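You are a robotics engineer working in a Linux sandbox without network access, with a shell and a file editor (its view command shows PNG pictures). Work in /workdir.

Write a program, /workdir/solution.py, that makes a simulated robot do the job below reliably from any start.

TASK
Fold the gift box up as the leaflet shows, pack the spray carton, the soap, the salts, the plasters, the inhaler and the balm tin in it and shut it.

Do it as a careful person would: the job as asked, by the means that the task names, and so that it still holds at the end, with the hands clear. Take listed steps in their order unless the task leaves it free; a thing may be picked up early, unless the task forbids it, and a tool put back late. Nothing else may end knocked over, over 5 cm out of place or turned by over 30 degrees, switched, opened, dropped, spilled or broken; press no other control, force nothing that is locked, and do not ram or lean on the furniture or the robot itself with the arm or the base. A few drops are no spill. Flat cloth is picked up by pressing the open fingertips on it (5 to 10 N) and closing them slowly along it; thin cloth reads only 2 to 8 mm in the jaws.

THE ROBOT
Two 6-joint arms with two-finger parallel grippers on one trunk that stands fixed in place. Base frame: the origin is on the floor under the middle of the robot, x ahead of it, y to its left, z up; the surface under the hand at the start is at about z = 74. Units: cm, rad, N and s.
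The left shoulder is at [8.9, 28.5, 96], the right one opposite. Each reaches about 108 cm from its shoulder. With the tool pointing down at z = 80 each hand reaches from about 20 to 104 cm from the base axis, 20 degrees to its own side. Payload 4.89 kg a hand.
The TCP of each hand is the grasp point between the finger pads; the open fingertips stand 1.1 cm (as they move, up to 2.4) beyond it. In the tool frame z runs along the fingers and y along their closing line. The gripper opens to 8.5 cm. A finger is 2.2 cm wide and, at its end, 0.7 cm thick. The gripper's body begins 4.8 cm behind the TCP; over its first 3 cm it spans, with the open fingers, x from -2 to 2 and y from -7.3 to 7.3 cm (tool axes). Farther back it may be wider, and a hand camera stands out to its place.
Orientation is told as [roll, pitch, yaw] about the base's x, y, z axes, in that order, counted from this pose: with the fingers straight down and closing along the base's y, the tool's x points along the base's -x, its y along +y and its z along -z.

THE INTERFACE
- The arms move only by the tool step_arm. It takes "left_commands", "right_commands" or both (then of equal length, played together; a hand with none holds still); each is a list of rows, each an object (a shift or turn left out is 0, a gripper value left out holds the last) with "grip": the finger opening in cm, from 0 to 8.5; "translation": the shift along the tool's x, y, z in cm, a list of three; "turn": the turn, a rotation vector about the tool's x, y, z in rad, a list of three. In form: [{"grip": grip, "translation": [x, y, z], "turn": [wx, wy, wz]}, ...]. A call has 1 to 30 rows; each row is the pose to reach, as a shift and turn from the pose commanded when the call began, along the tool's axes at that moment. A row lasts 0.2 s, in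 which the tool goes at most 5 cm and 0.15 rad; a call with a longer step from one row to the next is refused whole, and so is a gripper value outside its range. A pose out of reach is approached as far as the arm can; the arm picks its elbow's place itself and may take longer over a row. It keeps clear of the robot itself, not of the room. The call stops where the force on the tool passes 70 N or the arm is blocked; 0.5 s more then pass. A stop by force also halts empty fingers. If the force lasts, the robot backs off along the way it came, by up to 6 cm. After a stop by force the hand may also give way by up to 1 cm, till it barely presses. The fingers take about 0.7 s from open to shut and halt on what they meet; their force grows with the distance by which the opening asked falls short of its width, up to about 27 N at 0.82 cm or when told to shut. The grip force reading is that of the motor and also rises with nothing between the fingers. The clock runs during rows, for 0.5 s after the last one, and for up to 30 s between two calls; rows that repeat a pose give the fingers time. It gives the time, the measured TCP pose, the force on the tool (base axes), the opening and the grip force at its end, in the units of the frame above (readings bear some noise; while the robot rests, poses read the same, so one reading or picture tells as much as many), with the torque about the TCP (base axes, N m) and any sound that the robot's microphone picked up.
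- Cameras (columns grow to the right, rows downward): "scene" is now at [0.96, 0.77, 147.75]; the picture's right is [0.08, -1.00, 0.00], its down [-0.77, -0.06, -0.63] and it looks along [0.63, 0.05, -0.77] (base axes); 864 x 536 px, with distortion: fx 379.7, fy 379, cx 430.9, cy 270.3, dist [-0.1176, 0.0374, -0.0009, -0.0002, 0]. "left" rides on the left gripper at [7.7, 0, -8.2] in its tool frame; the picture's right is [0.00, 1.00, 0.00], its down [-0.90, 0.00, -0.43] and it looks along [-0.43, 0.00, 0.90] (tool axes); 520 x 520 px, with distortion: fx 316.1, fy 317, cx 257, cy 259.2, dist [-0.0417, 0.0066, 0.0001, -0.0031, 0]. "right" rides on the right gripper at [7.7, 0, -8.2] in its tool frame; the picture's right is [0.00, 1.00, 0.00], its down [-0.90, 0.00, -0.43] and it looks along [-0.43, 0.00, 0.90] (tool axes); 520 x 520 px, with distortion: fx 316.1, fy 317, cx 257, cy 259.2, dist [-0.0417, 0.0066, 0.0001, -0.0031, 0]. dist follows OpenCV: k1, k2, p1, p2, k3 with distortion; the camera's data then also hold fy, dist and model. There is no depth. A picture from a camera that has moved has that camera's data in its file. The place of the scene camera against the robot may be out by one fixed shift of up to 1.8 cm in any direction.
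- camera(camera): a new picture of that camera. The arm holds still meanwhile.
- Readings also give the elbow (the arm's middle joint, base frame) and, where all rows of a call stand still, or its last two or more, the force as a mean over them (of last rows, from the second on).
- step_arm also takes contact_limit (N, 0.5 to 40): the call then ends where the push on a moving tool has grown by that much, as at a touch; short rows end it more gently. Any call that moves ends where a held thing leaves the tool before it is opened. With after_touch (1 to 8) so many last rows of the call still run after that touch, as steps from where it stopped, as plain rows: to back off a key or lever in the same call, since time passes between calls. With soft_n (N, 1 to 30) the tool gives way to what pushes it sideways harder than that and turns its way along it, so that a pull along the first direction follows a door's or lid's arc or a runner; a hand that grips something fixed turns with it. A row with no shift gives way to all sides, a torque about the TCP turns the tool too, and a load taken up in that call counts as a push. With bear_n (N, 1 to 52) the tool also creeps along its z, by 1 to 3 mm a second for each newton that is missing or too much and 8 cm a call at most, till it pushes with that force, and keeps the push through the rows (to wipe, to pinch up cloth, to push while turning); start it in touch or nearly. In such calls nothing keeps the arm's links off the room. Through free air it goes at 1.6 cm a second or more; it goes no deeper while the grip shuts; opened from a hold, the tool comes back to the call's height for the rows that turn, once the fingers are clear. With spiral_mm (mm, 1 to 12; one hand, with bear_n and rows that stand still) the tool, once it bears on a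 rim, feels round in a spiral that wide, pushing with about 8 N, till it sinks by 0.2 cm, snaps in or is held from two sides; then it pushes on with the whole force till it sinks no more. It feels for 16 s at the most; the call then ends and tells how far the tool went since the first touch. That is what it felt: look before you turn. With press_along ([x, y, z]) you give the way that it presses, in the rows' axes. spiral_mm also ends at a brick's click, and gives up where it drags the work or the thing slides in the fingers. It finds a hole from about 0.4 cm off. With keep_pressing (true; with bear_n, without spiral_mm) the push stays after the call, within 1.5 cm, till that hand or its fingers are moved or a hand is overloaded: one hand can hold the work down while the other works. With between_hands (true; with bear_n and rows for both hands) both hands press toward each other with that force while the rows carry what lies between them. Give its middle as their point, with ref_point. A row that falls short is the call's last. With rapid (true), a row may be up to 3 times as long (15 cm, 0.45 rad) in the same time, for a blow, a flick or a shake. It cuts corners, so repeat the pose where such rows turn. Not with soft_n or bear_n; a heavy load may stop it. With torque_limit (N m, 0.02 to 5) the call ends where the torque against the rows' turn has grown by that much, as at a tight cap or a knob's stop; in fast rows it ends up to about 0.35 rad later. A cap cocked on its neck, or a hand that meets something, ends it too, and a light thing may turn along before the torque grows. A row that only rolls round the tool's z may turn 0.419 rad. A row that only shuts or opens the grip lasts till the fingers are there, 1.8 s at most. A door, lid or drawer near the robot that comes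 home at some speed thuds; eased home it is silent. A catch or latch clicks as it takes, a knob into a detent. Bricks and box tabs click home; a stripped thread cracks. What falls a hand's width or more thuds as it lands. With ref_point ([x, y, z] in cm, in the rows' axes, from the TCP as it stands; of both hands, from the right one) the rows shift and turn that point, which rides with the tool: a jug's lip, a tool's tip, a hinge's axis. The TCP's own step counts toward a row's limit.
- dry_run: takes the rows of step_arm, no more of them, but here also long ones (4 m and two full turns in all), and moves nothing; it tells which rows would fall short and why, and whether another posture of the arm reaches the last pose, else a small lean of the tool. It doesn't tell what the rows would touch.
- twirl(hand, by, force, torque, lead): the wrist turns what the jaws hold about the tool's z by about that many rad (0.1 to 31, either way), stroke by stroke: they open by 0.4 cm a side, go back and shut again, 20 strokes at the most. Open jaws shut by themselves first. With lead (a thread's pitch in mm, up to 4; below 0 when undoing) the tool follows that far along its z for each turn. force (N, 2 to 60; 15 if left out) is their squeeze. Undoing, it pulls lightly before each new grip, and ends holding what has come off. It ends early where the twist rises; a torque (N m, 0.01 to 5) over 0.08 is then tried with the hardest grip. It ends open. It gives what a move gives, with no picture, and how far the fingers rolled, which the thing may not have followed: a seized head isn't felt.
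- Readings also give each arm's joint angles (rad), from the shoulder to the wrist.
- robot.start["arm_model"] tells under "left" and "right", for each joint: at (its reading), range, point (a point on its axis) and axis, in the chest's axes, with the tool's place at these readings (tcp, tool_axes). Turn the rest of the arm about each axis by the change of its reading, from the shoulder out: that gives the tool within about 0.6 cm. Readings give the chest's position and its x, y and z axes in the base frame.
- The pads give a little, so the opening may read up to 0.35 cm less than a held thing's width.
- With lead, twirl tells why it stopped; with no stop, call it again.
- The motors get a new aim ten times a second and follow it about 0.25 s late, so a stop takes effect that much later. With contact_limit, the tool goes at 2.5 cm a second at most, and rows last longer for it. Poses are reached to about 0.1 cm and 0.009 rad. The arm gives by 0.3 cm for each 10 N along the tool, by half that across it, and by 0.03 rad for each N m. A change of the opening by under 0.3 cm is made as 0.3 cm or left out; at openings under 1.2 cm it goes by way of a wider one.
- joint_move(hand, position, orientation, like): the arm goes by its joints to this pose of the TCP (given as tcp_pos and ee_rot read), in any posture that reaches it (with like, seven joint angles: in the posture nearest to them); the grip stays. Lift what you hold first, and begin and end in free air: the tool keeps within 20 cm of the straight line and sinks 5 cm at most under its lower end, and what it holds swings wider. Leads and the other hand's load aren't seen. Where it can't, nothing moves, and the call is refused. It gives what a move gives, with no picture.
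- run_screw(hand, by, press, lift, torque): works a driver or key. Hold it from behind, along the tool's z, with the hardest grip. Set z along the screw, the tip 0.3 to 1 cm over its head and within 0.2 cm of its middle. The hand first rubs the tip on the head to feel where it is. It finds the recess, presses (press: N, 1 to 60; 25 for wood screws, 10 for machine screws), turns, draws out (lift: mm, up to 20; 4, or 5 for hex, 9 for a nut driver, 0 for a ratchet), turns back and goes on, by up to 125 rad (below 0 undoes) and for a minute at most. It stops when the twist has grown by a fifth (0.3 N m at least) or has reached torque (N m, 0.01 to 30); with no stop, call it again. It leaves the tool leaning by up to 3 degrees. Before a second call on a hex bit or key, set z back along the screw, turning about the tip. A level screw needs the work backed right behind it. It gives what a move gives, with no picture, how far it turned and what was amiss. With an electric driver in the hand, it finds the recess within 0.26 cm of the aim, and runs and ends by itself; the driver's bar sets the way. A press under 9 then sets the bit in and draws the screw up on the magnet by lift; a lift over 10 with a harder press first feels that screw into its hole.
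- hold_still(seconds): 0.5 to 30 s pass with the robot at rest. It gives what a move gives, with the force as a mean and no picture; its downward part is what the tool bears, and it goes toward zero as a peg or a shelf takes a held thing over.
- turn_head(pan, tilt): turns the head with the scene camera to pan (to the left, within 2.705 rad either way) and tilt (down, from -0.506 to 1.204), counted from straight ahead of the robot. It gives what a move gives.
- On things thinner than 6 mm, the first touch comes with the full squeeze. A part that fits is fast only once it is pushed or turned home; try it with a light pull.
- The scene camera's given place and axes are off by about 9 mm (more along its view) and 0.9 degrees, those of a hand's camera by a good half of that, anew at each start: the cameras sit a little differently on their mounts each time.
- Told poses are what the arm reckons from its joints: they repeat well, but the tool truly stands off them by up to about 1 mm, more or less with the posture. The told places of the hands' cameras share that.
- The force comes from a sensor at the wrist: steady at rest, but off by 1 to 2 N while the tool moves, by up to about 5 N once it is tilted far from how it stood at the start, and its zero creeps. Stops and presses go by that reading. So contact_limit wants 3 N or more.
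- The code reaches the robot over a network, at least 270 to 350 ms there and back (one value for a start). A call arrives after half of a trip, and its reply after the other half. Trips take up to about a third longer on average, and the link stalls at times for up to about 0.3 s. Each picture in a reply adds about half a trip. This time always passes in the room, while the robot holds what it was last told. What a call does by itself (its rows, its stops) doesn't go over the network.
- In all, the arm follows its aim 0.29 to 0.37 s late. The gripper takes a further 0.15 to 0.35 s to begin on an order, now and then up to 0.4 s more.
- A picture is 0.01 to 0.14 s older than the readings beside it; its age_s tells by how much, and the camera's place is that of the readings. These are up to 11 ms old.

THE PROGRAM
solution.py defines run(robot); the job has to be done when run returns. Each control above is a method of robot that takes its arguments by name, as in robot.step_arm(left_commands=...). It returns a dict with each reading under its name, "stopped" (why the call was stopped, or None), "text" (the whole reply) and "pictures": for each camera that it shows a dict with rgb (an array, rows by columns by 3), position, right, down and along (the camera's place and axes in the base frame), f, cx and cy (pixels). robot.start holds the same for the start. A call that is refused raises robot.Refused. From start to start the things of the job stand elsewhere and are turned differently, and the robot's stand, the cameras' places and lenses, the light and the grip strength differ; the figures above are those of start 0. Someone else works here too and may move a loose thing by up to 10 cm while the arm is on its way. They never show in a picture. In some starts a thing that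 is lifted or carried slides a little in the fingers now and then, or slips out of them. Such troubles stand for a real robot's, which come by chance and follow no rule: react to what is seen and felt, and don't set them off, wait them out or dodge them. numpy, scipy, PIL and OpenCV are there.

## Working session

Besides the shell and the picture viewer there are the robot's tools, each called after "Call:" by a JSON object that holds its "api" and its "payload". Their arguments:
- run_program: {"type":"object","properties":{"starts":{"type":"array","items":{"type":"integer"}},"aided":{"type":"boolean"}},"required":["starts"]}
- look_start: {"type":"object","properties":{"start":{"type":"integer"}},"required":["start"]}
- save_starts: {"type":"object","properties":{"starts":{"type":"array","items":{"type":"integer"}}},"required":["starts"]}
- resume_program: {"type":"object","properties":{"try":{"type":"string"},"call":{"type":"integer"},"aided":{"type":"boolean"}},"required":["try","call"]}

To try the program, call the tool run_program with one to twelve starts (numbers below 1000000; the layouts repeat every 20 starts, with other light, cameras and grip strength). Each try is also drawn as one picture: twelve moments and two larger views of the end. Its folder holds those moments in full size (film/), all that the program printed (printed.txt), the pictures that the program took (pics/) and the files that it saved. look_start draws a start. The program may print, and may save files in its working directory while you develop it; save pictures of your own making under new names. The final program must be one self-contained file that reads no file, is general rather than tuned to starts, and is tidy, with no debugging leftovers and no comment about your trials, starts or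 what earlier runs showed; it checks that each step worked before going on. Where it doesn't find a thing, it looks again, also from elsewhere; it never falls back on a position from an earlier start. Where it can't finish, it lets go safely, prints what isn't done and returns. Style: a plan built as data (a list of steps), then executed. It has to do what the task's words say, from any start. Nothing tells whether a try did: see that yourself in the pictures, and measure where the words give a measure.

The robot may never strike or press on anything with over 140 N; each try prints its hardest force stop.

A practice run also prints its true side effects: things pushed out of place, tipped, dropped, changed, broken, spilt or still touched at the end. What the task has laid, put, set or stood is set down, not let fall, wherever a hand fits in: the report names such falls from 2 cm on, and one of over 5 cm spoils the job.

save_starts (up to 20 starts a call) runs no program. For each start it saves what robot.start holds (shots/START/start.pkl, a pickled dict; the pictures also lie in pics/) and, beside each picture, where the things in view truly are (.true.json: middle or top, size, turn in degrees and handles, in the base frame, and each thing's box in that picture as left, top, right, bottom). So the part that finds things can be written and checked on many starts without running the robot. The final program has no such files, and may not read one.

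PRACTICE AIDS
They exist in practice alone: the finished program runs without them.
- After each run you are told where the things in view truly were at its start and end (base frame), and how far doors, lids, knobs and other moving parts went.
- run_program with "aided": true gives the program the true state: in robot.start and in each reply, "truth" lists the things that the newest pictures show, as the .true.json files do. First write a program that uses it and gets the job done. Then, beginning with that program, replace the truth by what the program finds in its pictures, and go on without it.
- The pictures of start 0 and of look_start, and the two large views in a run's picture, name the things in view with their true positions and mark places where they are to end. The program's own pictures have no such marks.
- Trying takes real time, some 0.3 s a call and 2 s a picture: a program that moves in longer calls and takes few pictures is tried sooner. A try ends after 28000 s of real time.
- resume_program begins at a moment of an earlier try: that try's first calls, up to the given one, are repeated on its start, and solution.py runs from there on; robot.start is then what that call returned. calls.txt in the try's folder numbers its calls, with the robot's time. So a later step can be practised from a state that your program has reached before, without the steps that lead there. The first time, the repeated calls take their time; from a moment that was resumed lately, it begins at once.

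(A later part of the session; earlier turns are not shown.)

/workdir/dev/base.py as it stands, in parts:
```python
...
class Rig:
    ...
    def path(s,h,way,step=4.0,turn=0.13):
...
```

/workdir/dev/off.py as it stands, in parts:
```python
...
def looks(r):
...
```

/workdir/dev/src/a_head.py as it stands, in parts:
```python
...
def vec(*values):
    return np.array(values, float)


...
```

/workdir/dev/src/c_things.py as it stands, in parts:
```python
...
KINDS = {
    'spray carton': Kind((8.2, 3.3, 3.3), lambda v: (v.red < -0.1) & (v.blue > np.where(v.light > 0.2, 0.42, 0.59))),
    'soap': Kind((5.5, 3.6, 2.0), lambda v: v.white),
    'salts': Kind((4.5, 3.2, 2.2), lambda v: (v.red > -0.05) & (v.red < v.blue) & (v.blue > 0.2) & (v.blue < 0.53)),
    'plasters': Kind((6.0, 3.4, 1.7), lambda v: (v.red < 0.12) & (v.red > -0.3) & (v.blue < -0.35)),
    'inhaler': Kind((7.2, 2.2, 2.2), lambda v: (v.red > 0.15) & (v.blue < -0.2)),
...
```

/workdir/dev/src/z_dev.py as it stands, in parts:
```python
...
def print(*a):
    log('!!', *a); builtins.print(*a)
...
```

View /workdir/runs/086_start35/film.png

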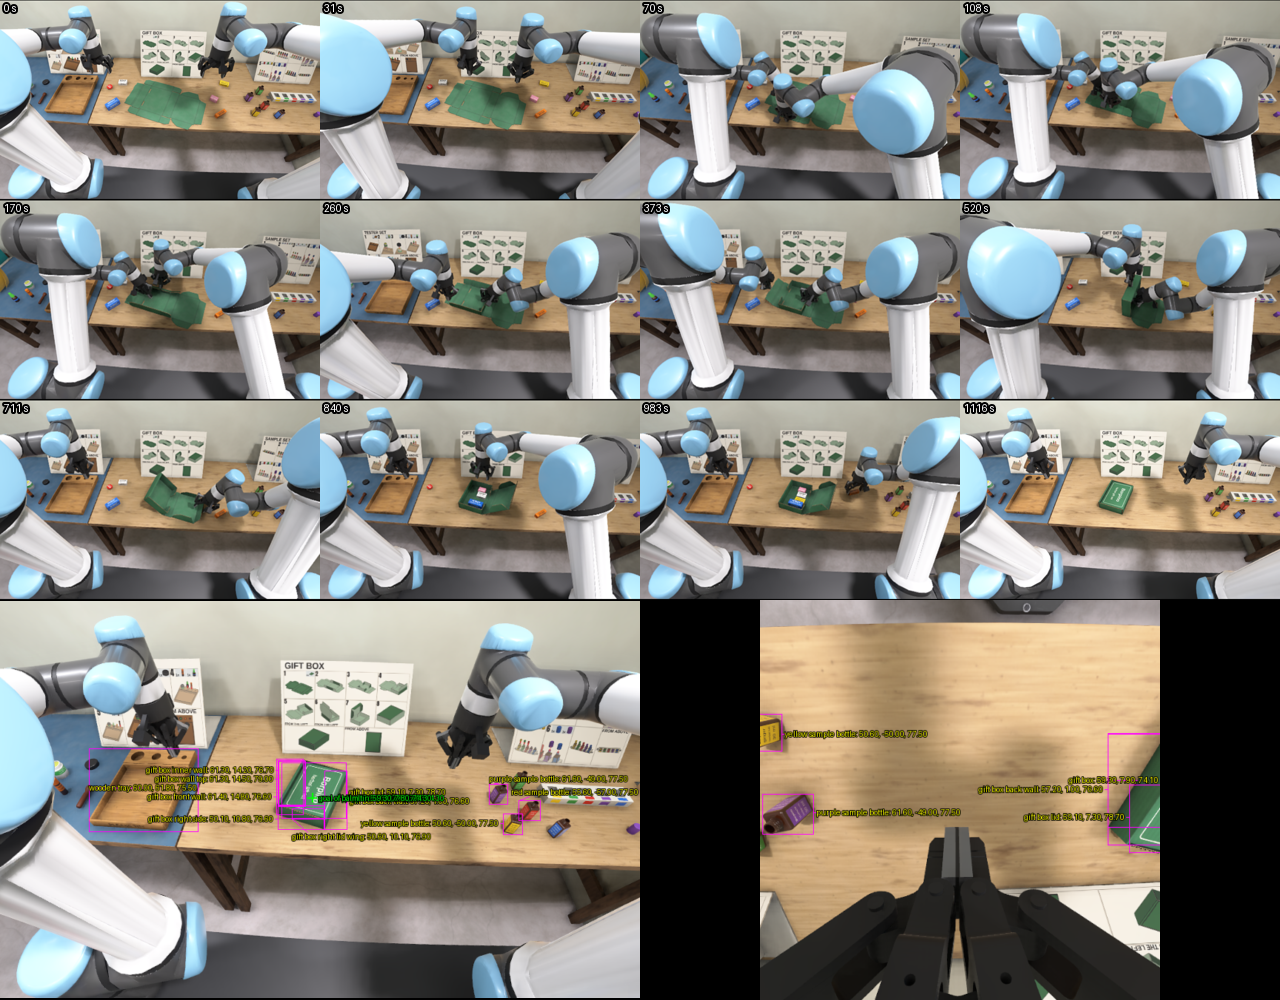

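Call:
{"api": "run_program", "payload": {"starts": [61,43,64,45,46,47,58], "aided": true}}

```text
start 61: the program ran to its end; ended at 1149 s after 465 calls; force stops 0; side effects: none; picture: runs/087_start61/film.png
truly, at the start (base frame, cm): gift box middle [59.9, -1.2, 74.1], turned -163.0 degrees; spray carton middle [58.0, 36.4, 75.6], turned -109.0 degrees; gift box inside top [59.9, -1.3, 74.3], turned -163.0 degrees; soap middle [87.4, 26.8, 75.0], turned -142.0 degrees; salts middle [48.0, -22.1, 75.1], turned 57.0 degrees; plasters middle [83.4, -31.8, 74.8], turned -126.0 degrees; inhaler middle [59.5, -36.6, 75.1], turned 45.0 degrees; balm tin middle [91.9, 35.0, 74.9], turned -91.0 degrees; gift box inner wall middle [55.5, 13.2, 74.1], turned to -0.0 degrees (shut 90.0, open 0.0); gift box wall top middle [56.3, 10.6, 74.1], turned to -0.0 degrees (shut 90.0, open 0.0); gift box left front ear middle [68.5, 11.7, 74.1], turned to -0.0 degrees (shut 90.0, open 0.0); gift box right lid wing middle [54.9, -22.5, 74.1], turned to 0.0 degrees (shut 90.0, open 0.0); gift box lid middle [65.3, -19.0, 74.1], turned to -0.0 degrees (shut 90.0, open 0.0); gift box front wall middle [57.1, 8.0, 74.1], turned to -0.0 degrees (shut 90.0, open 0.0); gift box lid flap middle [67.9, -27.2, 74.1], turned to 0.0 degrees (shut 90.0, open 0.0); gift box right back ear middle [51.2, -13.8, 74.1], turned to 0.0 degrees (shut 90.0, open 0.0)
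truly, at the end (base frame, cm): gift box middle [59.3, -1.4, 74.1], turned -163.0 degrees; gift box inside top [59.3, -1.5, 74.3], turned -163.0 degrees; yellow sample bottle middle [55.6, -50.0, 77.5], turned -105.0 degrees; purple sample bottle middle [66.6, -49.0, 77.5], turned -78.0 degrees; red sample bottle middle [60.6, -57.0, 77.5], turned -87.0 degrees; gift box right back ear middle [54.7, -10.0, 76.6], turned to 89.7 degrees (shut 90.0, open 0.0); gift box wall top middle [57.3, 5.2, 79.0], turned to 81.7 degrees (shut 90.0, open 0.0); gift box front wall middle [57.2, 5.5, 76.6], turned to 89.5 degrees (shut 90.0, open 0.0); gift box inner wall middle [57.4, 4.8, 76.7], turned to 97.4 degrees (shut 90.0, open 0.0); gift box back wall middle [61.5, -8.3, 76.6], turned to 87.6 degrees (shut 90.0, open 0.0); blue sample bottle middle [54.6, -64.0, 77.5], turned -69.0 degrees; gift box lid flap middle [57.5, 4.4, 76.3], turned to 84.3 degrees (shut 90.0, open 0.0); green sample bottle middle [72.6, -58.0, 77.5], turned -96.0 degrees; gift box right lid wing middle [50.9, -4.5, 76.8], turned to 99.7 degrees (shut 90.0, open 0.0); gift box right side middle [50.1, -4.2, 76.6], turned to 89.7 degrees (shut 90.0, open 0.0); gift box lid middle [59.5, -2.0, 78.6], turned to 95.2 degrees (shut 90.0, open 0.0)
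truly, parts that move: gift box inner wall turns from 90 (shut) to 0 (open) degrees: -0 at the start, -0.2 to 110.4 on the way, 97.4 at the end; gift box wall top turns from 90 (shut) to 0 (open) degrees: -0 at the start, -0.5 to 98.4 on the way, 81.7 at the end; gift box left front ear turns from 90 (shut) to 0 (open) degrees: -0 at the start, -20.8 to 146 on the way, 89.6 at the end; gift box right lid wing turns from 90 (shut) to 0 (open) degrees: 0 at the start, 0 to 171.3 on the way, 99.7 at the end; gift box lid turns from 90 (shut) to 0 (open) degrees: -0 at the start, -0.2 to 95.2 on the way, 95.2 at the end; gift box front wall turns from 90 (shut) to 0 (open) degrees: -0 at the start, -0 to 90.7 on the way, 89.5 at the end; gift box lid flap turns from 90 (shut) to 0 (open) degrees: 0 at the start, 0 to 100.7 on the way, 84.3 at the end; gift box right back ear turns from 90 (shut) to 0 (open) degrees: 0 at the start, -23.3 to 145.8 on the way, 89.7 at the end
pack the plasters: the fingers meet something above the plasters

start 43: the program ran to its end; ended at 1120 s after 447 calls; force stops 0; side effects: none; picture: runs/087_start43/film.png
truly, at the start (base frame, cm): gift box middle [51.9, -7.5, 74.1], turned 11.0 degrees; spray carton middle [49.6, 38.5, 75.6], turned 45.0 degrees; gift box inside top [51.9, -7.3, 74.3], turned 11.0 degrees; soap middle [61.7, 22.3, 75.0], turned -53.0 degrees; salts middle [58.3, -38.6, 75.1], turned 76.0 degrees; plasters middle [72.2, -27.5, 74.8], turned -103.0 degrees; inhaler middle [51.6, -34.2, 75.1], turned -84.0 degrees; balm tin middle [65.1, 14.6, 74.9], turned 8.0 degrees; gift box inner wall middle [54.8, -22.2, 74.1], turned to 0.0 degrees (shut 90.0, open 0.0); gift box wall top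 middle [54.3, -19.6, 74.1], turned to -0.0 degrees (shut 90.0, open 0.0); gift box front wall middle [53.7, -16.9, 74.1], turned to -0.0 degrees (shut 90.0, open 0.0); purple sample bottle middle [56.6, -49.0, 77.5], turned -78.0 degrees; gift box right front ear middle [65.6, -14.7, 74.1], turned to -0.0 degrees (shut 90.0, open 0.0); gift box left front ear middle [42.0, -19.4, 74.1], turned to -0.0 degrees (shut 90.0, open 0.0); gift box right lid wing middle [59.0, 13.2, 74.1], turned to 0.0 degrees (shut 90.0, open 0.0); yellow sample bottle middle [45.6, -50.0, 77.5], turned -105.0 degrees
truly, at the end (base frame, cm): gift box middle [52.7, -7.6, 74.1], turned 11.0 degrees; spray carton middle [47.1, -7.0, 75.9], turned 100.0 degrees; gift box inside top [52.7, -7.4, 74.3], turned 11.0 degrees; soap middle [54.6, -4.9, 75.3], turned 101.0 degrees; salts middle [58.7, -5.2, 75.4], turned 101.0 degrees; plasters middle [50.8, -5.2, 75.1], turned -79.0 degrees; inhaler middle [50.5, -12.1, 75.4], turned 11.0 degrees; balm tin middle [57.6, -9.9, 75.2], turned 125.0 degrees; yellow sample bottle middle [45.6, -50.0, 77.5], turned -105.0 degrees; purple sample bottle middle [56.6, -49.0, 77.5], turned -78.0 degrees; red sample bottle middle [50.6, -57.0, 77.5], turned -87.0 degrees; blue sample bottle middle [44.6, -64.0, 77.5], turned -69.0 degrees; green sample bottle middle [62.6, -58.0, 77.5], turned -96.0 degrees; gift box wall top middle [54.0, -14.3, 79.0], turned to 81.1 degrees (shut 90.0, open 0.0); gift box back wall middle [51.4, -0.5, 76.6], turned to 89.0 degrees (shut 90.0, open 0.0); gift box front wall middle [54.1, -14.7, 76.6], turned to 89.5 degrees (shut 90.0, open 0.0)
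truly, parts that move: gift box inner wall turns from 90 (shut) to 0 (open) degrees: 0 at the start, 0 to 109.7 on the way, 98.1 at the end; gift box wall top turns from 90 (shut) to 0 (open) degrees: -0 at the start, -0.3 to 97.8 on the way, 81.1 at the end; gift box front wall turns from 90 (shut) to 0 (open) degrees: -0 at the start, -0 to 91.6 on the way, 89.5 at the end; gift box right front ear turns from 90 (shut) to 0 (open) degrees: -0 at the start, -22.2 to 143.3 on the way, 89.6 at the end; gift box left front ear turns from 90 (shut) to 0 (open) degrees: -0 at the start, -12.4 to 145.4 on the way, 89.6 at the end; gift box right lid wing turns from 90 (shut) to 0 (open) degrees: 0 at the start, 0 to 172 on the way, 100.3 at the end; gift box lid turns from 90 (shut) to 0 (open) degrees: 0 at the start, -0.2 to 93.8 on the way, 93.8 at the end; gift box lid flap turns from 90 (shut) to 0 (open) degrees: 0 at the start, 0 to 99.7 on the way, 86 at the end
pack the soap: the fingers have not closed on the middle of the soap

start 64: the program ran to its end; ended at 1060 s after 425 calls; force stops 0; side effects: none; picture: runs/087_start64/film.png
truly, at the start (base frame, cm): gift box middle [57.6, 3.5, 74.1], turned 147.0 degrees; spray carton middle [82.9, 22.8, 75.6], turned 41.0 degrees; gift box inside top [57.5, 3.3, 74.3], turned 147.0 degrees; soap middle [55.5, 27.3, 75.0], turned 142.0 degrees; salts middle [55.3, -32.1, 75.1], turned 104.0 degrees; plasters middle [74.8, -33.7, 74.8], turned 4.0 degrees; inhaler middle [85.9, -34.1, 75.1], turned -51.0 degrees; balm tin middle [69.7, 29.7, 74.9], turned 76.0 degrees; gift box left lid wing middle [56.6, -18.4, 74.1], turned to 0.0 degrees (shut 90.0, open 0.0); gift box inner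 wall middle [65.8, 16.1, 74.1], turned to -0.0 degrees (shut 90.0, open 0.0); gift box wall top middle [64.3, 13.8, 74.1], turned to -0.0 degrees (shut 90.0, open 0.0); gift box right front ear middle [52.8, 18.2, 74.1], turned to -0.0 degrees (shut 90.0, open 0.0); gift box front wall middle [62.8, 11.5, 74.1], turned to -0.0 degrees (shut 90.0, open 0.0); purple sample bottle middle [61.6, -54.0, 77.5], turned -78.0 degrees; gift box left back ear middle [62.6, -11.1, 74.1], turned to 0.0 degrees (shut 90.0, open 0.0); yellow sample bottle middle [50.6, -55.0, 77.5], turned -105.0 degrees
truly, at the end (base frame, cm): gift box middle [58.5, 3.6, 74.1], turned 148.0 degrees; gift box inside top [58.4, 3.5, 74.3], turned 148.0 degrees; wooden tray middle [60.0, 56.8, 75.5], turned -90.0 degrees; yellow sample bottle middle [50.6, -55.0, 77.5], turned -105.0 degrees; purple sample bottle middle [61.6, -54.0, 77.5], turned -78.0 degrees; gift box back wall middle [54.6, -2.5, 76.6], turned to 87.6 degrees (shut 90.0, open 0.0); gift box wall top middle [62.2, 9.4, 79.0], turned to 80.0 degrees (shut 90.0, open 0.0); gift box right side middle [50.4, 8.8, 76.6], turned to 89.7 degrees (shut 90.0, open 0.0); gift box right lid wing middle [50.7, 8.0, 76.8], turned to 99.3 degrees (shut 90.0, open 0.0); gift box front wall middle [62.4, 9.7, 76.6], turned to 89.5 degrees (shut 90.0, open 0.0); gift box inner wall middle [62.0, 9.1, 76.7], turned to 99.0 degrees (shut 90.0, open 0.0); gift box lid flap middle [61.8, 8.7, 76.3], turned to 84.5 degrees (shut 90.0, open 0.0); gift box left lid wing middle [65.8, -1.6, 76.8], turned to 99.8 degrees (shut 90.0, open 0.0); red sample bottle middle [55.6, -62.0, 77.5], turned -87.0 degrees; gift box left side middle [66.7, -1.6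, 76.6], turned to 89.7 degrees (shut 90.0, open 0.0); gift box lid middle [58.2, 3.0, 78.6], turned to 95.2 degrees (shut 90.0, open 0.0)
truly, parts that move: gift box left lid wing turns from 90 (shut) to 0 (open) degrees: 0 at the start, 0 to 171.3 on the way, 99.8 at the end; gift box inner wall turns from 90 (shut) to 0 (open) degrees: -0 at the start, -0.1 to 109.6 on the way, 99 at the end; gift box wall top turns from 90 (shut) to 0 (open) degrees: -0 at the start, -0.4 to 97.9 on the way, 80 at the end; gift box right front ear turns from 90 (shut) to 0 (open) degrees: -0 at the start, -14.5 to 145 on the way, 89.6 at the end; gift box front wall turns from 90 (shut) to 0 (open) degrees: -0 at the start, -0 to 91.2 on the way, 89.5 at the end; gift box left back ear turns from 90 (shut) to 0 (open) degrees: 0 at the start, -22.7 to 145.3 on the way, 89.8 at the end; gift box lid turns from 90 (shut) to 0 (open) degrees: -0 at the start, -0.2 to 95.2 on the way, 95.2 at the end; gift box lid flap turns from 90 (shut) to 0 (open) degrees: 0 at the start, 0 to 100.7 on the way, 84.5 at the end

start 45: the program ran to its end; ended at 1134 s after 463 calls; force stops 0; side effects: none; picture: runs/087_start45/film.png
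truly, at the start (base frame, cm): gift box middle [64.8, -3.1, 74.1], turned 170.0 degrees; spray carton middle [57.2, 33.1, 75.6], turned 106.0 degrees; gift box inside top [64.8, -3.2, 74.3], turned 170.0 degrees; soap middle [56.9, 23.4, 75.0], turned -94.0 degrees; salts middle [44.5, -30.9, 75.1], turned 113.0 degrees; plasters middle [61.4, -39.5, 74.8], turned 21.0 degrees; inhaler middle [46.8, -39.6, 75.1], turned 39.0 degrees; balm tin middle [81.8, 23.7, 74.9], turned -6.0 degrees; gift box right front ear middle [54.6, 8.6, 74.1], turned to -0.0 degrees (shut 90.0, open 0.0); gift box inner wall middle [67.3, 11.7, 74.1], turned to -0.0 degrees (shut 90.0, open 0.0); gift box wall top middle [66.9, 9.1, 74.1], turned to -0.0 degrees (shut 90.0, open 0.0); gift box front wall middle [66.4, 6.4, 74.1], turned to -0.0 degrees (shut 90.0, open 0.0); gift box right side middle [52.9, -1.0, 74.1], turned to 0.0 degrees (shut 90.0, open 0.0); gift box lid flap middle [60.2, -29.9, 74.1], turned to 0.0 degrees (shut 90.0, open 0.0); gift box right lid wing middle [50.7, -19.8, 74.1], turned to 0.0 degrees (shut 90.0, open 0.0); gift box left front ear middle [78.3, 4.5, 74.1], turned to -0.0 degrees (shut 90.0, open 0.0)
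truly, at the end (base frame, cm): gift box middle [62.7, -1.8, 74.1], turned 170.0 degrees; gift box inside top [62.7, -1.9, 74.3], turned 170.0 degrees; wooden tray middle [60.0, 51.8, 75.5], turned -90.0 degrees; purple sample bottle middle [61.6, -59.0, 77.5], turned -78.0 degrees; yellow sample bottle middle [50.6, -60.0, 77.5], turned -105.0 degrees; gift box wall top middle [63.9, 5.0, 79.0], turned to 80.6 degrees (shut 90.0, open 0.0); gift box back wall middle [61.4, -8.9, 76.6], turned to 87.6 degrees (shut 90.0, open 0.0); gift box front wall middle [64.0, 5.3, 76.6], turned to 89.5 degrees (shut 90.0, open 0.0); gift box inner wall middle [63.9, 4.6, 76.7], turned to 98.5 degrees (shut 90.0, open 0.0); gift box lid flap middle [63.8, 4.1, 76.3], turned to 84.4 degrees (shut 90.0, open 0.0); red sample bottle middle [55.6, -67.0, 77.5], turned -87.0 degrees; gift box lid middle [62.6, -2.5, 78.6], turned to 95.2 degrees (shut 90.0, open 0.0); gift box right side middle [53.2, -0.1, 76.6], turned to 89.7 degrees (shut 90.0, open 0.0); box leaflet middle [88.7, -17.9, 87.3], turned -94.0 degrees; gift box right lid wing middle [53.8, -0.7, 76.8], turned to 98.7 degrees (shut 90.0, open 0.0); green sample bottle middle [67.6, -68.0, 77.5], turned -96.0 degrees
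truly, parts that move: gift box right front ear turns from 90 (shut) to 0 (open) degrees: -0 at the start, -14.2 to 143.5 on the way, 89.6 at the end; gift box inner wall turns from 90 (shut) to 0 (open) degrees: -0 at the start, -0.2 to 109.5 on the way, 98.5 at the end; gift box wall top turns from 90 (shut) to 0 (open) degrees: -0 at the start, -0.5 to 98.4 on the way, 80.6 at the end; gift box front wall turns from 90 (shut) to 0 (open) degrees: -0 at the start, -0 to 92 on the way, 89.5 at the end; gift box right side turns from 90 (shut) to 0 (open) degrees: 0 at the start, 0 to 141.4 on the way, 89.7 at the end; gift box lid flap turns from 90 (shut) to 0 (open) degrees: 0 at the start, 0 to 99.2 on the way, 84.4 at the end; gift box right lid wing turns from 90 (shut) to 0 (open) degrees: 0 at the start, 0 to 169.5 on the way, 98.7 at the end; gift box left front ear turns from 90 (shut) to 0 (open) degrees: -0 at the start, -19.4 to 142.9 on the way, 89.6 at the end
make room round the blank: the blank has not slid far enough
pack the salts: the fingers have not closed on the middle of the salts

start 46: the program ran to its end; ended at 1105 s after 452 calls; force stops 0; side effects: none; picture: runs/087_start46/film.png
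truly, at the start (base frame, cm): gift box middle [60.3, -9.1, 74.1], turned 151.0 degrees; spray carton middle [65.4, 33.2, 75.6], turned 174.0 degrees; gift box inside top [60.2, -9.2, 74.3], turned 151.0 degrees; soap middle [58.2, 14.8, 75.0], turned 168.0 degrees; salts middle [72.3, -42.3, 75.1], turned 21.0 degrees; plasters middle [77.2, -35.2, 74.8], turned 91.0 degrees; inhaler middle [57.8, -42.1, 75.1], turned 59.0 degrees; balm tin middle [50.6, 29.9, 74.9], turned 40.0 degrees; gift box right front ear middle [54.5, 5.3, 74.1], turned to -0.0 degrees (shut 90.0, open 0.0); gift box inner wall middle [67.6, 4.0, 74.1], turned to -0.0 degrees (shut 90.0, open 0.0); purple sample bottle middle [66.6, -54.0, 77.5], turned -78.0 degrees; yellow sample bottle middle [55.6, -55.0, 77.5], turned -105.0 degrees; gift box wall top middle [66.3, 1.7, 74.1], turned to -0.0 degrees (shut 90.0, open 0.0); gift box right side middle [49.7, -3.2, 74.1], turned to 0.0 degrees (shut 90.0, open 0.0); gift box front wall middle [64.9, -0.7, 74.1], turned to -0.0 degrees (shut 90.0, open 0.0); gift box left lid wing middle [60.8, -31.0, 74.1], turned to 0.0 degrees (shut 90.0, open 0.0)
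truly, at the end (base frame, cm): gift box middle [61.3, -8.9, 74.1], turned 152.0 degrees; gift box inside top [61.2, -9.0, 74.3], turned 152.0 degrees; yellow sample bottle middle [55.6, -55.0, 77.5], turned -105.0 degrees; purple sample bottle middle [66.6, -54.0, 77.5], turned -78.0 degrees; red sample bottle middle [60.6, -62.0, 77.5], turned -87.0 degrees; blue sample bottle middle [54.6, -69.0, 77.5], turned -69.0 degrees; green sample bottle middle [72.6, -63.0, 77.5], turned -96.0 degrees; gift box wall top middle [64.5, -2.8, 79.0], turned to 80.9 degrees (shut 90.0, open 0.0); gift box back wall middle [57.8, -15.3, 76.6], turned to 87.6 degrees (shut 90.0, open 0.0); gift box front wall middle [64.7, -2.6, 76.6], turned to 89.5 degrees (shut 90.0, open 0.0); gift box right side middle [52.8, -4.3, 76.6], turned to 89.7 degrees (shut 90.0, open 0.0); gift box inner wall middle [64.4, -3.2, 76.7], turned to 98.3 degrees (shut 90.0, open 0.0); gift box right lid wing middle [53.2, -5.1, 76.8], turned to 99.5 degrees (shut 90.0, open 0.0); gift box lid flap middle [64.1, -3.6, 76.3], turned to 84.3 degrees (shut 90.0, open 0.0); gift box right back ear middle [51.9, -11.6, 76.6], turned to 89.7 degrees (shut 90.0, open 0.0); gift box left lid wing middle [68.9, -13.6, 76.8], turned to 98.4 degrees (shut 90.0, open 0.0)
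truly, parts that move: gift box right front ear turns from 90 (shut) to 0 (open) degrees: -0 at the start, -24.6 to 142.8 on the way, 89.6 at the end; gift box inner wall turns from 90 (shut) to 0 (open) degrees: -0 at the start, -0 to 110.1 on the way, 98.3 at the end; gift box wall top turns from 90 (shut) to 0 (open) degrees: -0 at the start, -0.2 to 97.9 on the way, 80.9 at the end; gift box right side turns from 90 (shut) to 0 (open) degrees: 0 at the start, 0 to 144.9 on the way, 89.7 at the end; gift box front wall turns from 90 (shut) to 0 (open) degrees: -0 at the start, -0 to 91.4 on the way, 89.5 at the end; gift box left lid wing turns from 90 (shut) to 0 (open) degrees: 0 at the start, 0 to 169.3 on the way, 98.4 at the end; gift box lid turns from 90 (shut) to 0 (open) degrees: -0 at the start, -0.2 to 95.2 on the way, 95.2 at the end; gift box lid flap turns from 90 (shut) to 0 (open) degrees: 0 at the start, 0 to 101.5 on the way, 84.3 at the end
pack the soap: the fingers have not closed on the middle of the soap

start 47: the program ran to its end; ended at 1093 s after 445 calls; force stops 0; side effects: none; picture: runs/087_start47/film.png
truly, at the start (base frame, cm): gift box middle [71.2, 5.7, 74.1], turned 156.0 degrees; spray carton middle [83.3, 33.4, 75.6], turned 7.0 degrees; gift box inside top [71.1, 5.6, 74.3], turned 156.0 degrees; soap middle [62.5, 38.1, 75.0], turned 31.0 degrees; salts middle [68.0, -30.3, 75.1], turned -134.0 degrees; plasters middle [82.1, -30.1, 74.8], turned 148.0 degrees; inhaler middle [59.3, -28.8, 75.1], turned 157.0 degrees; balm tin middle [71.1, 29.3, 74.9], turned -67.0 degrees; gift box lid flap middle [60.1, -19.2, 74.1], turned to 0.0 degrees (shut 90.0, open 0.0); gift box right lid wing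 middle [53.4, -7.1, 74.1], turned to 0.0 degrees (shut 90.0, open 0.0); gift box lid middle [63.6, -11.3, 74.1], turned to -0.0 degrees (shut 90.0, open 0.0); gift box right front ear middle [64.1, 19.5, 74.1], turned to -0.0 degrees (shut 90.0, open 0.0); gift box right side middle [60.2, 10.6, 74.1], turned to 0.0 degrees (shut 90.0, open 0.0); gift box right back ear middle [56.3, 1.9, 74.1], turned to 0.0 degrees (shut 90.0, open 0.0); gift box back wall middle [67.3, -3.0, 74.1], turned to -0.0 degrees (shut 90.0, open 0.0); gift box left lid wing middle [73.6, -16.1, 74.1], turned to 0.0 degrees (shut 90.0, open 0.0)
truly, at the end (base frame, cm): gift box middle [71.1, 5.6, 74.1], turned 157.0 degrees; gift box inside top [71.1, 5.5, 74.3], turned 157.0 degrees; purple sample bottle middle [71.6, -49.0, 77.5], turned -78.0 degrees; yellow sample bottle middle [60.6, -50.0, 77.5], turned -105.0 degrees; gift box right front ear middle [67.7, 14.6, 76.6], turned to 89.6 degrees (shut 90.0, open 0.0); wooden tray middle [70.0, 61.8, 75.5], turned -90.0 degrees; gift box wall top middle [73.8, 11.9, 79.0], turned to 81.0 degrees (shut 90.0, open 0.0); gift box back wall middle [68.3, -1.0, 76.6], turned to 87.6 degrees (shut 90.0, open 0.0); red sample bottle middle [65.6, -57.0, 77.5], turned -87.0 degrees; gift box front wall middle [74.0, 12.2, 76.6], turned to 89.5 degrees (shut 90.0, open 0.0); gift box inner wall middle [73.7, 11.6, 76.7], turned to 98.0 degrees (shut 90.0, open 0.0); gift box lid flap middle [73.5, 11.2, 76.3], turned to 84.5 degrees (shut 90.0, open 0.0); gift box right side middle [62.3, 9.4, 76.6], turned to 89.7 degrees (shut 90.0, open 0.0); gift box right lid wing middle [62.8, 8.7, 76.8], turned to 99.7 degrees (shut 90.0, open 0.0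); green sample bottle middle [77.6, -58.0, 77.5], turned -96.0 degrees; gift box lid middle [70.9, 5.0, 78.6], turned to 95.2 degrees (shut 90.0, open 0.0)
truly, parts that move: gift box lid flap turns from 90 (shut) to 0 (open) degrees: 0 at the start, 0 to 100.1 on the way, 84.5 at the end; gift box right lid wing turns from 90 (shut) to 0 (open) degrees: 0 at the start, 0 to 171.3 on the way, 99.7 at the end; gift box lid turns from 90 (shut) to 0 (open) degrees: -0 at the start, -0.2 to 95.2 on the way, 95.2 at the end; gift box right front ear turns from 90 (shut) to 0 (open) degrees: -0 at the start, -18 to 144 on the way, 89.6 at the end; gift box right side turns from 90 (shut) to 0 (open) degrees: 0 at the start, 0 to 142.5 on the way, 89.7 at the end; gift box right back ear turns from 90 (shut) to 0 (open) degrees: 0 at the start, -18 to 144 on the way, 84.9 at the end; gift box back wall turns from 90 (shut) to 0 (open) degrees: -0 at the start, -0 to 88.3 on the way, 87.6 at the end; gift box left lid wing turns from 90 (shut) to 0 (open) degrees: 0 at the start, 0 to 172 on the way, 100.2 at the end
pack the soap: it has slipped out of the fingers

start 58: the program ran to its end; ended at 1126 s after 453 calls; force stops 0; side effects: none; picture: runs/087_start58/film.png
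truly, at the start (base frame, cm): gift box middle [67.2, 1.6, 74.1], turned -175.0 degrees; spray carton middle [66.2, 28.4, 75.6], turned -95.0 degrees; gift box inside top [67.2, 1.4, 74.3], turned -175.0 degrees; soap middle [75.7, 25.1, 75.0], turned -99.0 degrees; salts middle [90.9, -30.2, 75.1], turned 168.0 degrees; plasters middle [72.1, -46.7, 74.8], turned 132.0 degrees; inhaler middle [56.4, -41.3, 75.1], turned -106.0 degrees; balm tin middle [88.0, 33.1, 74.9], turned -128.0 degrees; gift box inner wall middle [65.9, 16.6, 74.1], turned to -0.0 degrees (shut 90.0, open 0.0); gift box wall top middle [66.2, 13.9, 74.1], turned to -0.0 degrees (shut 90.0, open 0.0); gift box front wall middle [66.4, 11.2, 74.1], turned to -0.0 degrees (shut 90.0, open 0.0); gift box right front ear middle [54.4, 10.3, 74.1], turned to -0.0 degrees (shut 90.0, open 0.0); gift box lid flap middle [69.4, -25.5, 74.1], turned to 0.0 degrees (shut 90.0, open 0.0); gift box left front ear middle [78.4, 12.3, 74.1], turned to -0.0 degrees (shut 90.0, open 0.0); gift box right side middle [55.1, 0.6, 74.1], turned to 0.0 degrees (shut 90.0, open 0.0); gift box lid middle [68.7, -16.9, 74.1], turned to -0.0 degrees (shut 90.0, open 0.0)
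truly, at the end (base frame, cm): gift box middle [68.1, 1.9, 74.1], turned -176.0 degrees; gift box inside top [68.1, 1.7, 74.3], turned -176.0 degrees; yellow sample bottle middle [60.6, -55.0, 77.5], turned -105.0 degrees; purple sample bottle middle [71.6, -54.0, 77.5], turned -78.0 degrees; wooden tray middle [70.0, 56.8, 75.5], turned -90.0 degrees; gift box wall top middle [67.6, 8.7, 79.0], turned to 81.1 degrees (shut 90.0, open 0.0); gift box front wall middle [67.5, 9.0, 76.6], turned to 89.5 degrees (shut 90.0, open 0.0); gift box back wall middle [68.7, -5.4, 76.6], turned to 87.6 degrees (shut 90.0, open 0.0); gift box right front ear middle [60.9, 8.1, 76.6], turned to 89.6 degrees (shut 90.0, open 0.0); gift box inner wall middle [67.6, 8.3, 76.7], turned to 98.0 degrees (shut 90.0, open 0.0); gift box lid flap middle [67.6, 7.9, 76.3], turned to 84.4 degrees (shut 90.0, open 0.0); red sample bottle middle [65.6, -62.0, 77.5], turned -87.0 degrees; gift box lid middle [68.2, 1.2, 78.6], turned to 95.2 degrees (shut 90.0, open 0.0); gift box right lid wing middle [59.2, 0.7, 76.8], turned to 98.5 degrees (shut 90.0, open 0.0); gift box right side middle [58.5, 1.1, 76.6], turned to 89.7 degrees (shut 90.0, open 0.0); green sample bottle middle [77.6, -63.0, 77.5], turned -96.0 degrees
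truly, parts that move: gift box inner wall turns from 90 (shut) to 0 (open) degrees: -0 at the start, -0.2 to 110.3 on the way, 98 at the end; gift box wall top turns from 90 (shut) to 0 (open) degrees: -0 at the start, -0.5 to 98.3 on the way, 81.1 at the end; gift box front wall turns from 90 (shut) to 0 (open) degrees: -0 at the start, -0 to 91.9 on the way, 89.5 at the end; gift box right front ear turns from 90 (shut) to 0 (open) degrees: -0 at the start, -17.5 to 143.2 on the way, 89.6 at the end; gift box lid flap turns from 90 (shut) to 0 (open) degrees: 0 at the start, 0 to 100.2 on the way, 84.4 at the end; gift box left front ear turns from 90 (shut) to 0 (open) degrees: -0 at the start, -16.6 to 142.6 on the way, 89.6 at the end; gift box right side turns from 90 (shut) to 0 (open) degrees: 0 at the start, 0 to 142.3 on the way, 89.7 at the end; gift box lid turns from 90 (shut) to 0 (open) degrees: -0 at the start, -0.1 to 95.2 on the way, 95.2 at the end
pack the inhaler: it has slipped out of the fingers
```

```bash
cd /workdir/dev && ./sm 7
```

```text
== 087_start43
  table 73.96 err -0.17 -0.04 0.2  
  15@220 pic 225 ok 145 8 no truth T1/42 
  20@325 !! pack the soap: the fingers have not closed on the middle of the soap 
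  angles 83 86 87 89 90 87 86 84 51 sq5 42 101 100 54 40 8@5.2 90 89 87 | last 25@420
== 087_start45
  table 74.02 err -0.08 -0.13 0.0  
  2@20 !! make room round the blank: the blank has not slid far enough 
  15@231 pic 236 ok 144 3 no truth T1/42 
  21@351 !! pack the salts: the fingers have not closed on the middle of the salts 
  21@351 drag 369 right [-4.02 30.95  2.16] [-2.77 -2.45  9.1 ] 
  21@351 seat 382 salts 0.47 [ 0.1  -0.07  0.94] tilt 1
  angles 83 85 87 89 87 87 85 84 50 sq5 42 99 99 52 40 8@5.1 89 91 72 | last 25@437
== 087_start46
  table 73.99 err 0.09 -0.13 -0.1  
  15@207 pic 212 ok 125 19 no truth T1/42 
  20@310 !! pack the soap: the fingers have not closed on the middle of the soap 
  angles 86 84 88 85 87 88 84 86 51 sq4 41 99 101 56 38 5@5.1 89 91 72 | last 25@426
== 087_start47
  table 74.00 err 0.17 0.10 0.1  [-
  15@218 pic 223 ok 160 4 no truth T1/42 
  20@322 stop 332 stopped in row 9 (left hand): the held thing left the tool; the commanded pose is now the measured one 
  20@322 !! pack the soap: it has slipped out of the fingers 
  angles 85 86 88 86 88 89 86 84 51 sq5 42 105 101 52 38 8@5.2 89 91 72 | last 25@419
== 087_start58
  table 73.99 err -0.03 -0.13 -0.1 
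  15@208 pic 213 ok 123 20 no truth T1/42 
  23@363 stop 373 stopped in row 20 (right hand): the held thing left the tool; the commanded pose is now the measured one 
  23@363 !! pack the inhaler: it has slipped out of the fingers 
  angles 83 85 87 86 86 87 84 84 50 sq6 42 101 101 54 38 6@5.2 89 91 87 | last 25@427
== 087_start61
  table 74.00 err 0.11 0.03 0.0  [-
  15@237 pic 242 ok 153 3 no truth T1/42 
  20@340 drag 345 left [ 31.84 -23.58   1.98] [0.55 3.63 9.  ] 
  22@380 !! pack the plasters: the fingers meet something above the plasters 
  angles 85 86 88 87 88 89 86 86 50 sq6 42 101 101 51 38 11@5.2 89 91 72 | last 25@439
== 087_start64
  table 74.01 err -0.10 -0.02 0.1  
  15@206 pic 211 ok 125 18 no truth T1/42 
  23@359 drag 364 right [45.8  22.77  2.19] [-1.38 -2.92  7.3 ] 
  angles 84 86 87 88 88 89 86 84 51 sq5 42 105 101 53 39 8@5.2 89 91 72 | last 25@399
```

```bash
cd /workdir/dev && cat t_dr.py; for s in 43 45 46 61 64; do echo == $s; python3 t_dr.py 087_start$s; done; sed -n 1,30p ../runs/087_start45/log.txt | cut -c1-170
```

```text
from off import *
import re
r=sys.argv[1]; L=looks(r); last={}
for l in L:
    j=fake(l['state']); T=l['truth']; o=[]
    for n in KINDS:
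        if n in T:
            c=j.box.local(vec(*T[n]['centre']))
            if n not in last or np.linalg.norm(c-last[n])>0.3:
                if np.linalg.norm(c[:2])<28: o.append('%s %s t%s'%(n[:5],c,T[n].get('tilt')))
                last[n]=c
    bw=T.get('gift box back wall',{}).get('now')
    if bw and abs(bw-last.get('bw',0))>1.5: o.append('bw %.0f'%bw); last['bw']=bw
    if o: print(l['call'],*o)
== 43
== 45
== 46
== 61
== 64
0 find the blank: call 0 t 0
   table 74.02 err -0.08 -0.13 0.0  [-0.29  0.42  1.56  0.22  0.9  -0.98] [-0.21  0.52 -0.17 -0.2   0.24  0.73] [-0.16  0.12 -0.12  0.1   0.38  0.45] []
1 find the things: call 17 t 30
2 make room round the blank: call 20 t 44
   pic 22 ok 107 0 err -0.07 -0.17 -0.0 
   pic 24 ok 112 2 err -0.06 -0.09 0.0 
   pic 29 ok 106 1 err -0.08 -0.14 0.2 
   pic 31 ok 113 2 err -0.07 -0.05 0.3 
!! make room round the blank: the blank has not slid far enough
   pic 38 ok 108 0 err -0.05 -0.13 0.2 
   pic 40 ok 114 2 err -0.09 -0.06 0.3 
   pic 45 ok 105 0 err -0.09 -0.14 0.2 
   pic 47 ok 115 2 err -0.03 -0.05 0.2 
3 fold the near side up: call 47 t 92
   pic 50 ok 129 2 err -0.03 -0.10 0.2 
   pic 54 ok 101 1 err -0.08 -0.15 0.0 
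   lift 0.28 1/2@4.72,-0.02 9/3@4.68,-0.01 13/4@4.52,-0.01 16/4@4.41,0.01 12/-1@4.33,0.20 17/-1@4.14,0.89 19/2@3.89,1.76 14/4@3.33,2.80 13/7@2.86,3.31
   pic 76 ok 123 2 err 0.08 -0.25 -0.2  | ns=83
4 fold the far side up: call 76 t 167
   pic 78 ok 90 0 err -0.02 -0.14 0.2 
   lift 0.29 5/0@4.83,0.01 12/-0@4.77,0.06 17/0@4.70,0.12 14/-0@4.62,0.46 18/0@4.38,1.46 11/-0@4.07,2.24 12/4@3.46,3.19
   pic 98 ok 85 1 err -0.05 -0.12 0.3  | fs=85
5 fold the far back ear in: call 98 t 226
   pic 100 ok 72 0 err -0.02 -0.03 0.3 
   pic 106 ok 74 3 err -0.06 -0.04 0.4  | fbe=87
6 fold the near back ear in: call 106 t 257
   pic 108 ok 139 0 err 0.07 -0.08 -0.1 
   pic 114 ok 112 1 err -0.01 -0.06 0.1 ns 83/80 | nbe=89
7 fold the near front ear in: call 114 t 288
   pic 119 ok 175 2 err -0.08 -0.22 0.4 Traceback (most recent call last):
  File "/workdir/dev/t_dr.py", line 5, in <module>
    j=fake(l['state']); T=l['truth']; o=[]
  File "/workdir/dev/off.py", line 19, in fake
    restore(j,state); return j
    ~~~~~~~^^^^^^^^^
  File "<string>", line 2, in restore
TypeError: off.Box() argument after ** must be a mapping, not NoneType
Traceback (most recent call last):
  File "/workdir/dev/t_dr.py", line 5, in <module>
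    j=fake(l['state']); T=l['truth']; o=[]
  File "/workdir/dev/off.py", line 19, in fake
    restore(j,state); return j
    ~~~~~~~^^^^^^^^^
  File "<string>", line 2, in restore
TypeError: off.Box() argument after ** must be a mapping, not NoneType
Traceback (most recent call last):
  File "/workdir/dev/t_dr.py", line 5, in <module>
    j=fake(l['state']); T=l['truth']; o=[]
  File "/workdir/dev/off.py", line 19, in fake
    restore(j,state); return j
    ~~~~~~~^^^^^^^^^
  File "<string>", line 2, in restore
TypeError: off.Box() argument after ** must be a mapping, not NoneType
Traceback (most recent call last):
  File "/workdir/dev/t_dr.py", line 5, in <module>
    j=fake(l['state']); T=l['truth']; o=[]
  File "/workdir/dev/off.py", line 19, in fake
    restore(j,state); return j
    ~~~~~~~^^^^^^^^^
  File "<string>", line 2, in restore
TypeError: off.Box() argument after ** must be a mapping, not NoneType
Traceback (most recent call last):
  File "/workdir/dev/t_dr.py", line 5, in <module>
    j=fake(l['state']); T=l['truth']; o=[]
  File "/workdir/dev/off.py", line 19, in fake
    restore(j,state); return j
    ~~~~~~~^^^^^^^^^
  File "<string>", line 2, in restore
TypeError: off.Box() argument after ** must be a mapping, not NoneType
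```

```bash
cd /workdir/dev && cat > t_mv.py <<'EOF'
from off import *
for r in sys.argv[1:]:
    last={}; print('==',r)
    for l in looks(r):
        T=l['truth']; o=[]
        if 'gift box' in T: bx=vec(*T['gift box']['centre'])
        for n in KINDS:
            if n in T:
                c=vec(*T[n]['centre'])
                if n in last and np.linalg.norm(c-last[n])>0.5 and np.linalg.norm(c-bx)>9: o.append('%s %s->%s t%s'%(n[:5],last[n],c,T[n].get('tilt')))
                last[n]=c
        if o: print(l['call'],*o)
EOF
python3 t_mv.py 087_start43 087_start45 087_start46 087_start61 087_start64 087_start47 087_start58 086_start35; python3 - <<'EOF'
import sys; sys.path.insert(0,'/workdir/dev')
from off import *
for l in looks('087_start45')[10:24]:
    T=l['truth']; print(l['call'], T.get('gift box',{}).get('centre'))
EOF
```

```text
== 087_start43
37 balm  [65.1 14.5 74.9]->[69.  27.6 74.9] t0
320 spray [49.5 38.5 75.6]->[47.  -6.9 83.4] t0
339 soap [61.7 22.3 75. ]->[55.  28.6 75. ] t0
349 soap [54.8 28.5 75. ]->[54.9 -4.7 82.7] t0
366 salts [ 58.3 -38.5  75.1]->[58.7 -5.3 82.9] t0
398 inhal [ 51.6 -34.3  75.1]->[ 50.6 -12.   83. ] t0
415 balm  [69.  27.5 74.9]->[57.6 -9.7 82.8] t0
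== 087_start45
329 spray [57.1 33.1 75.6]->[56.8 -2.6 83.6] t1
366 salts [ 44.5 -30.9  75.1]->[ 49.7 -26.3  75.1] t0
372 salts [ 49.7 -26.3  75.1]->[ 52.8 -31.4  75.1] t0
382 salts [ 52.8 -31.3  75.1]->[68.4 -4.2 82.8] t1
415 inhal [ 46.9 -39.6  75.1]->[60.6  2.6 82.7] t0
432 balm  [81.8 23.7 74.9]->[67.8  0.5 82.7] t1
== 087_start46
305 spray [65.5 33.2 75.6]->[56.  -7.6 83.4] t0
324 soap [58.2 14.8 75. ]->[55.6  6.  75. ] t0
344 soap [55.8  5.9 75. ]->[53.  20.6 75. ] t0
371 salts [ 72.4 -42.3  75.1]->[ 66.2 -13.2  83.7] t0
404 inhal [ 57.8 -42.1  75.1]->[60.9 -4.  82.9] t1
421 balm  [50.6 29.9 74.9]->[67.  -8.3 82.8] t0
== 087_start61
42 salts [ 48.  -22.1  75.1]->[ 70.7 -41.5  75.1] t0
335 spray [58.2 36.4 75.6]->[54.7 -4.4 83.3] t0
348 soap [87.4 26.8 75. ]->[82.9 30.6 75. ] t0
375 salts [ 70.7 -41.5  75.1]->[65.8 -0.7 83.9] t0
392 plast [ 83.4 -31.8  74.8]->[ 79.  -37.6  74.8] t0
417 inhal [ 59.5 -36.6  75.1]->[55.3  1.9 82.5] t1
434 balm  [91.9 35.  74.9]->[62.7  3.1 83. ] t3
== 087_start64
305 spray [82.9 22.8 75.7]->[53.   5.1 83.1] t0
338 salts [ 55.2 -32.   75.1]->[63.1 -0.8 83.3] t0
367 inhal [ 85.9 -34.1  75.1]->[ 84.9 -39.7  75.1] t0
377 inhal [ 84.8 -39.7  75.1]->[58.4  8.5 83.4] t0
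394 balm  [69.7 29.7 74.9]->[64.1  3.5 82.6] t1
== 087_start47
317 spray [83.3 33.2 75.6]->[65.7  6.3 83. ] t0
338 soap [62.5 37.9 75. ]->[60.6 28.8 75. ] t0
364 salts [ 68.  -30.3  75.1]->[76.3  1.9 83.4] t1
397 inhal [ 59.4 -28.8  75.1]->[70.3 10.3 83. ] t0
414 balm  [71.1 29.2 74.9]->[76.7  6.8 82.7] t0
== 087_start58
307 spray [66.2 28.4 75.7]->[62.9  0.1 83.3] t0
341 salts [ 90.8 -30.2  75.1]->[74.5  1.1 83.7] t1
379 inhal [ 56.4 -41.2  75.1]->[ 84.3 -25.8  75.1] t0
395 inhal [ 84.2 -25.7  75.1]->[ 87.9 -36.4  75.1] t0
405 inhal [ 87.8 -36.4  75.1]->[64.8  5.8 83. ] t0
422 balm  [88.  33.2 74.9]->[72.4  5.3 82.7] t0
== 086_start35
304 spray [52.6 33.5 75.7]->[53.7  8.2 83.7] t0
337 salts [ 60.4 -27.3  75.1]->[65.2  4.8 83.8] t0
374 inhal [ 49.8 -29.5  75.1]->[ 68.1 -21.4  75.1] t0
390 inhal [ 68.2 -21.5  75.1]->[ 72.2 -30.1  75.1] t0
405 inhal [ 72.2 -30.1  75.1]->[ 66.  -27.8  75.1] t0
414 inhal [ 66.  -27.9  75.1]->[57.9 12.7 82.8] t1
431 balm  [66.6 39.  74.9]->[64.7  9.6 82.8] t0
20 [64.8, -3.1, 74.1]
22 [64.8, -3.1, 74.1]
24 [64.8, -3.1, 74.1]
29 [62.7, -1.9, 74.2]
31 [62.7, -1.9, 74.2]
38 [62.7, -1.9, 74.2]
40 [62.7, -1.9, 74.2]
45 [61.8, -1.9, 74.2]
47 [61.8, -1.9, 74.2]
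50 [61.8, -1.9, 74.2]
54 [61.9, -1.9, 74.1]
76 [62.4, -2.0, 74.1]
78 [62.4, -2.0, 74.1]
98 [62.2, -1.9, 74.1]
```

```bash
cd /workdir/runs && for d in 0[5-8]*; do [ -f $d/log.txt ] && grep -B1 "slipped out" $d/log.txt | grep -v "^--" | tr '\n' ' ' | sed -e 's/the held thing left the tool; the commanded pose is now the measured one//g' -e 's/it has slipped out of the fingers//g' | cut -c1-260 | sed "s/^/$d /" | awk 'NF>1'; done; grep -n "sliding\|slid in" 0[5-8]*/log.txt | head
```

```text
056_start6    stop 343 stopped in row 3 (left hand): the held thing left the tool; the commanded pose is now the  !! pack the spray carton:  
063_start17    stop 32 stopped in row 15 (left hand): the held thing left the tool; the commanded pose is now the !! make room round the blank:     stop 331 stopped in row 10 (right hand): the held thing left the tool; the commanded pose is now th !! pack the inhaler:    
063_start19    stop 435 stopped in row 9 (left hand): the held thing left the tool; the commanded pose is now the  !! pack the spray carton:  
064_start13    stop 334 stopped in row 9 (right hand): the held thing left the tool; the commanded pose is now the !! pack the balm tin:  
072_start21    stop 383 stopped in row 3 (right hand): the held thing left the tool; the commanded pose is now the !! pack the salts:  
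072_start22    stop 303 stopped in row 25 (left hand): the held thing left the tool; the commanded pose is now the !! pack the soap:  
073_start22    stop 303 stopped in row 25 (left hand): the held thing left the tool; the commanded pose is now the !! pack the soap:  
074_start22    stop 400 stopped in row 8 (left hand): the held thing left the tool; the commanded pose is now the  !! pack the spray carton:  
076_start22    stop 365 stopped in row 14 (right hand):  !! pack the inhaler:  
077_start22    stop 302 stopped in row 3 (left hand):  !! pack the soap:  
079_start22    stop 303 stopped in row 13 (left hand):  !! pack the soap:  
082_start34    stop 372 stopped in row 10 (right hand):  !! pack the salts:  
086_start35    stop 368 stopped in row 18 (right hand):  !! pack the inhaler:     stop 399 stopped in row 18 (right hand):  !! pack the inhaler:  
087_start47    stop 332 stopped in row 9 (left hand):  !! pack the soap:  
087_start58    stop 373 stopped in row 20 (right hand):  !! pack the inhaler:  
```

```bash
cd /workdir/runs && for d in 08[67]*; do echo $d $(grep "seat.*inhal" $d/log.txt | sed -e 's/ *seat [0-9]* inhal//' ); done; sed -n '/^23 /,/^24 /p' 086_start35/log.txt | cut -c1-150; grep -n "" 086_start35/calls.txt | sed -n '363,370p;395,400p' | cut -c1-200
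```

```text
086_start35 0.00 [-0.08 -0.04 0.01] tilt 0 0.02 [-0.09 -0.04 -0. ] tilt 0 0.00 [-0.12 -0.02 0.08] tilt 0 0.05 [ 0.01 -0.01 0.01] tilt 0 -0.10 [0.08 0.03 0.01] tilt 1
086_start39 0.00 [ 0.2 0.07 -0. ] tilt 0 0.00 [ 0.26 0.04 -0.06] tilt 0
086_start40 0.03 [-0.01 0.01 0.01] tilt 0 0.00 [-0.03 0.05 -0.04] tilt 1
086_start42 0.14 [ 0.2 -0. 0.03] tilt 0 0.16 [ 0.16 -0.04 0.02] tilt 0
086_start51 0.04 [0.15 0.01 0.03] tilt 0 0.12 [ 0.16 -0.03 0.06] tilt 0
086_start54 0.02 [ 0.11 0.08 -0.02] tilt 0 0.02 [ 0.02 -0.02 -0. ] tilt 1
087_start43 0.07 [ 0.08 -0.08 0.03] tilt 0 0.00 [ 0.06 -0. -0.05] tilt 0
087_start45 0.02 [-0.06 0.04 0.1 ] tilt 0 0.00 [-0.08 0.01 0.14] tilt 0
087_start46 0.00 [ 0.13 -0.03 0.01] tilt 0 0.12 [0.28 0.01 0.05] tilt 1
087_start47 0.11 [-0.04 0.05 0.09] tilt 0 -0.00 [ 0. -0.07 0.08] tilt 0
087_start58 0.00 [ 0.06 -0. -0.02] tilt 0 0.00 [ 0.03 0.01 -0.01] tilt 0 0.04 [0.11 0.04 0.07] tilt 0 0.10 [ 0.12 -0.05 0.09] tilt 0
087_start61 0.03 [0.15 0. 0.04] tilt 0 0.02 [0.15 0. 0.04] tilt 1
087_start64 0.05 [ 0.06 -0.05 0.1 ] tilt 0 0.01 [0. 0.04 0.09] tilt 0
23 pack the inhaler: call 358 t 876
   seat 366 inhal 0.00 [-0.08 -0.04  0.01] tilt 0
   stop 368 stopped in row 18 (right hand): the held thing left the tool; the commanded pose is now the measured one
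!! pack the inhaler: it has slipped out of the fingers
   seat 382 inhal 0.02 [-0.09 -0.04 -0.  ] tilt 0
   seat 397 inhal 0.00 [-0.12 -0.02  0.08] tilt 0
   stop 399 stopped in row 18 (right hand): the held thing left the tool; the commanded pose is now the measured one
!! pack the inhaler: it has slipped out of the fingers
   seat 411 inhal 0.05 [ 0.01 -0.01  0.01] tilt 0
   pic 414 ok 82 10 err 0.07 0.22 0.1 wt 87/81
   seat 414 inhal -0.10 [0.08 0.03 0.01] tilt 1
   placed 419 inhal True 0.68 0.00 [-0.   -0.01 -0.  ] tilt 0
24 pack the balm tin: call 419 t 1006
363:363 888.2 s step_arm
364:364 890.4 s step_arm
365:365 892.8 s step_arm
366:366 893.1 s camera
367:367 894.9 s step_arm
368:368 899.8 s step_arm
369:369 901.0 s step_arm
370:370 902.3 s hold_still
395:395 958.2 s step_arm
396:396 960.5 s step_arm
397:397 960.9 s camera
398:398 962.7 s step_arm
399:399 967.5 s step_arm
400:400 968.7 s step_arm
```

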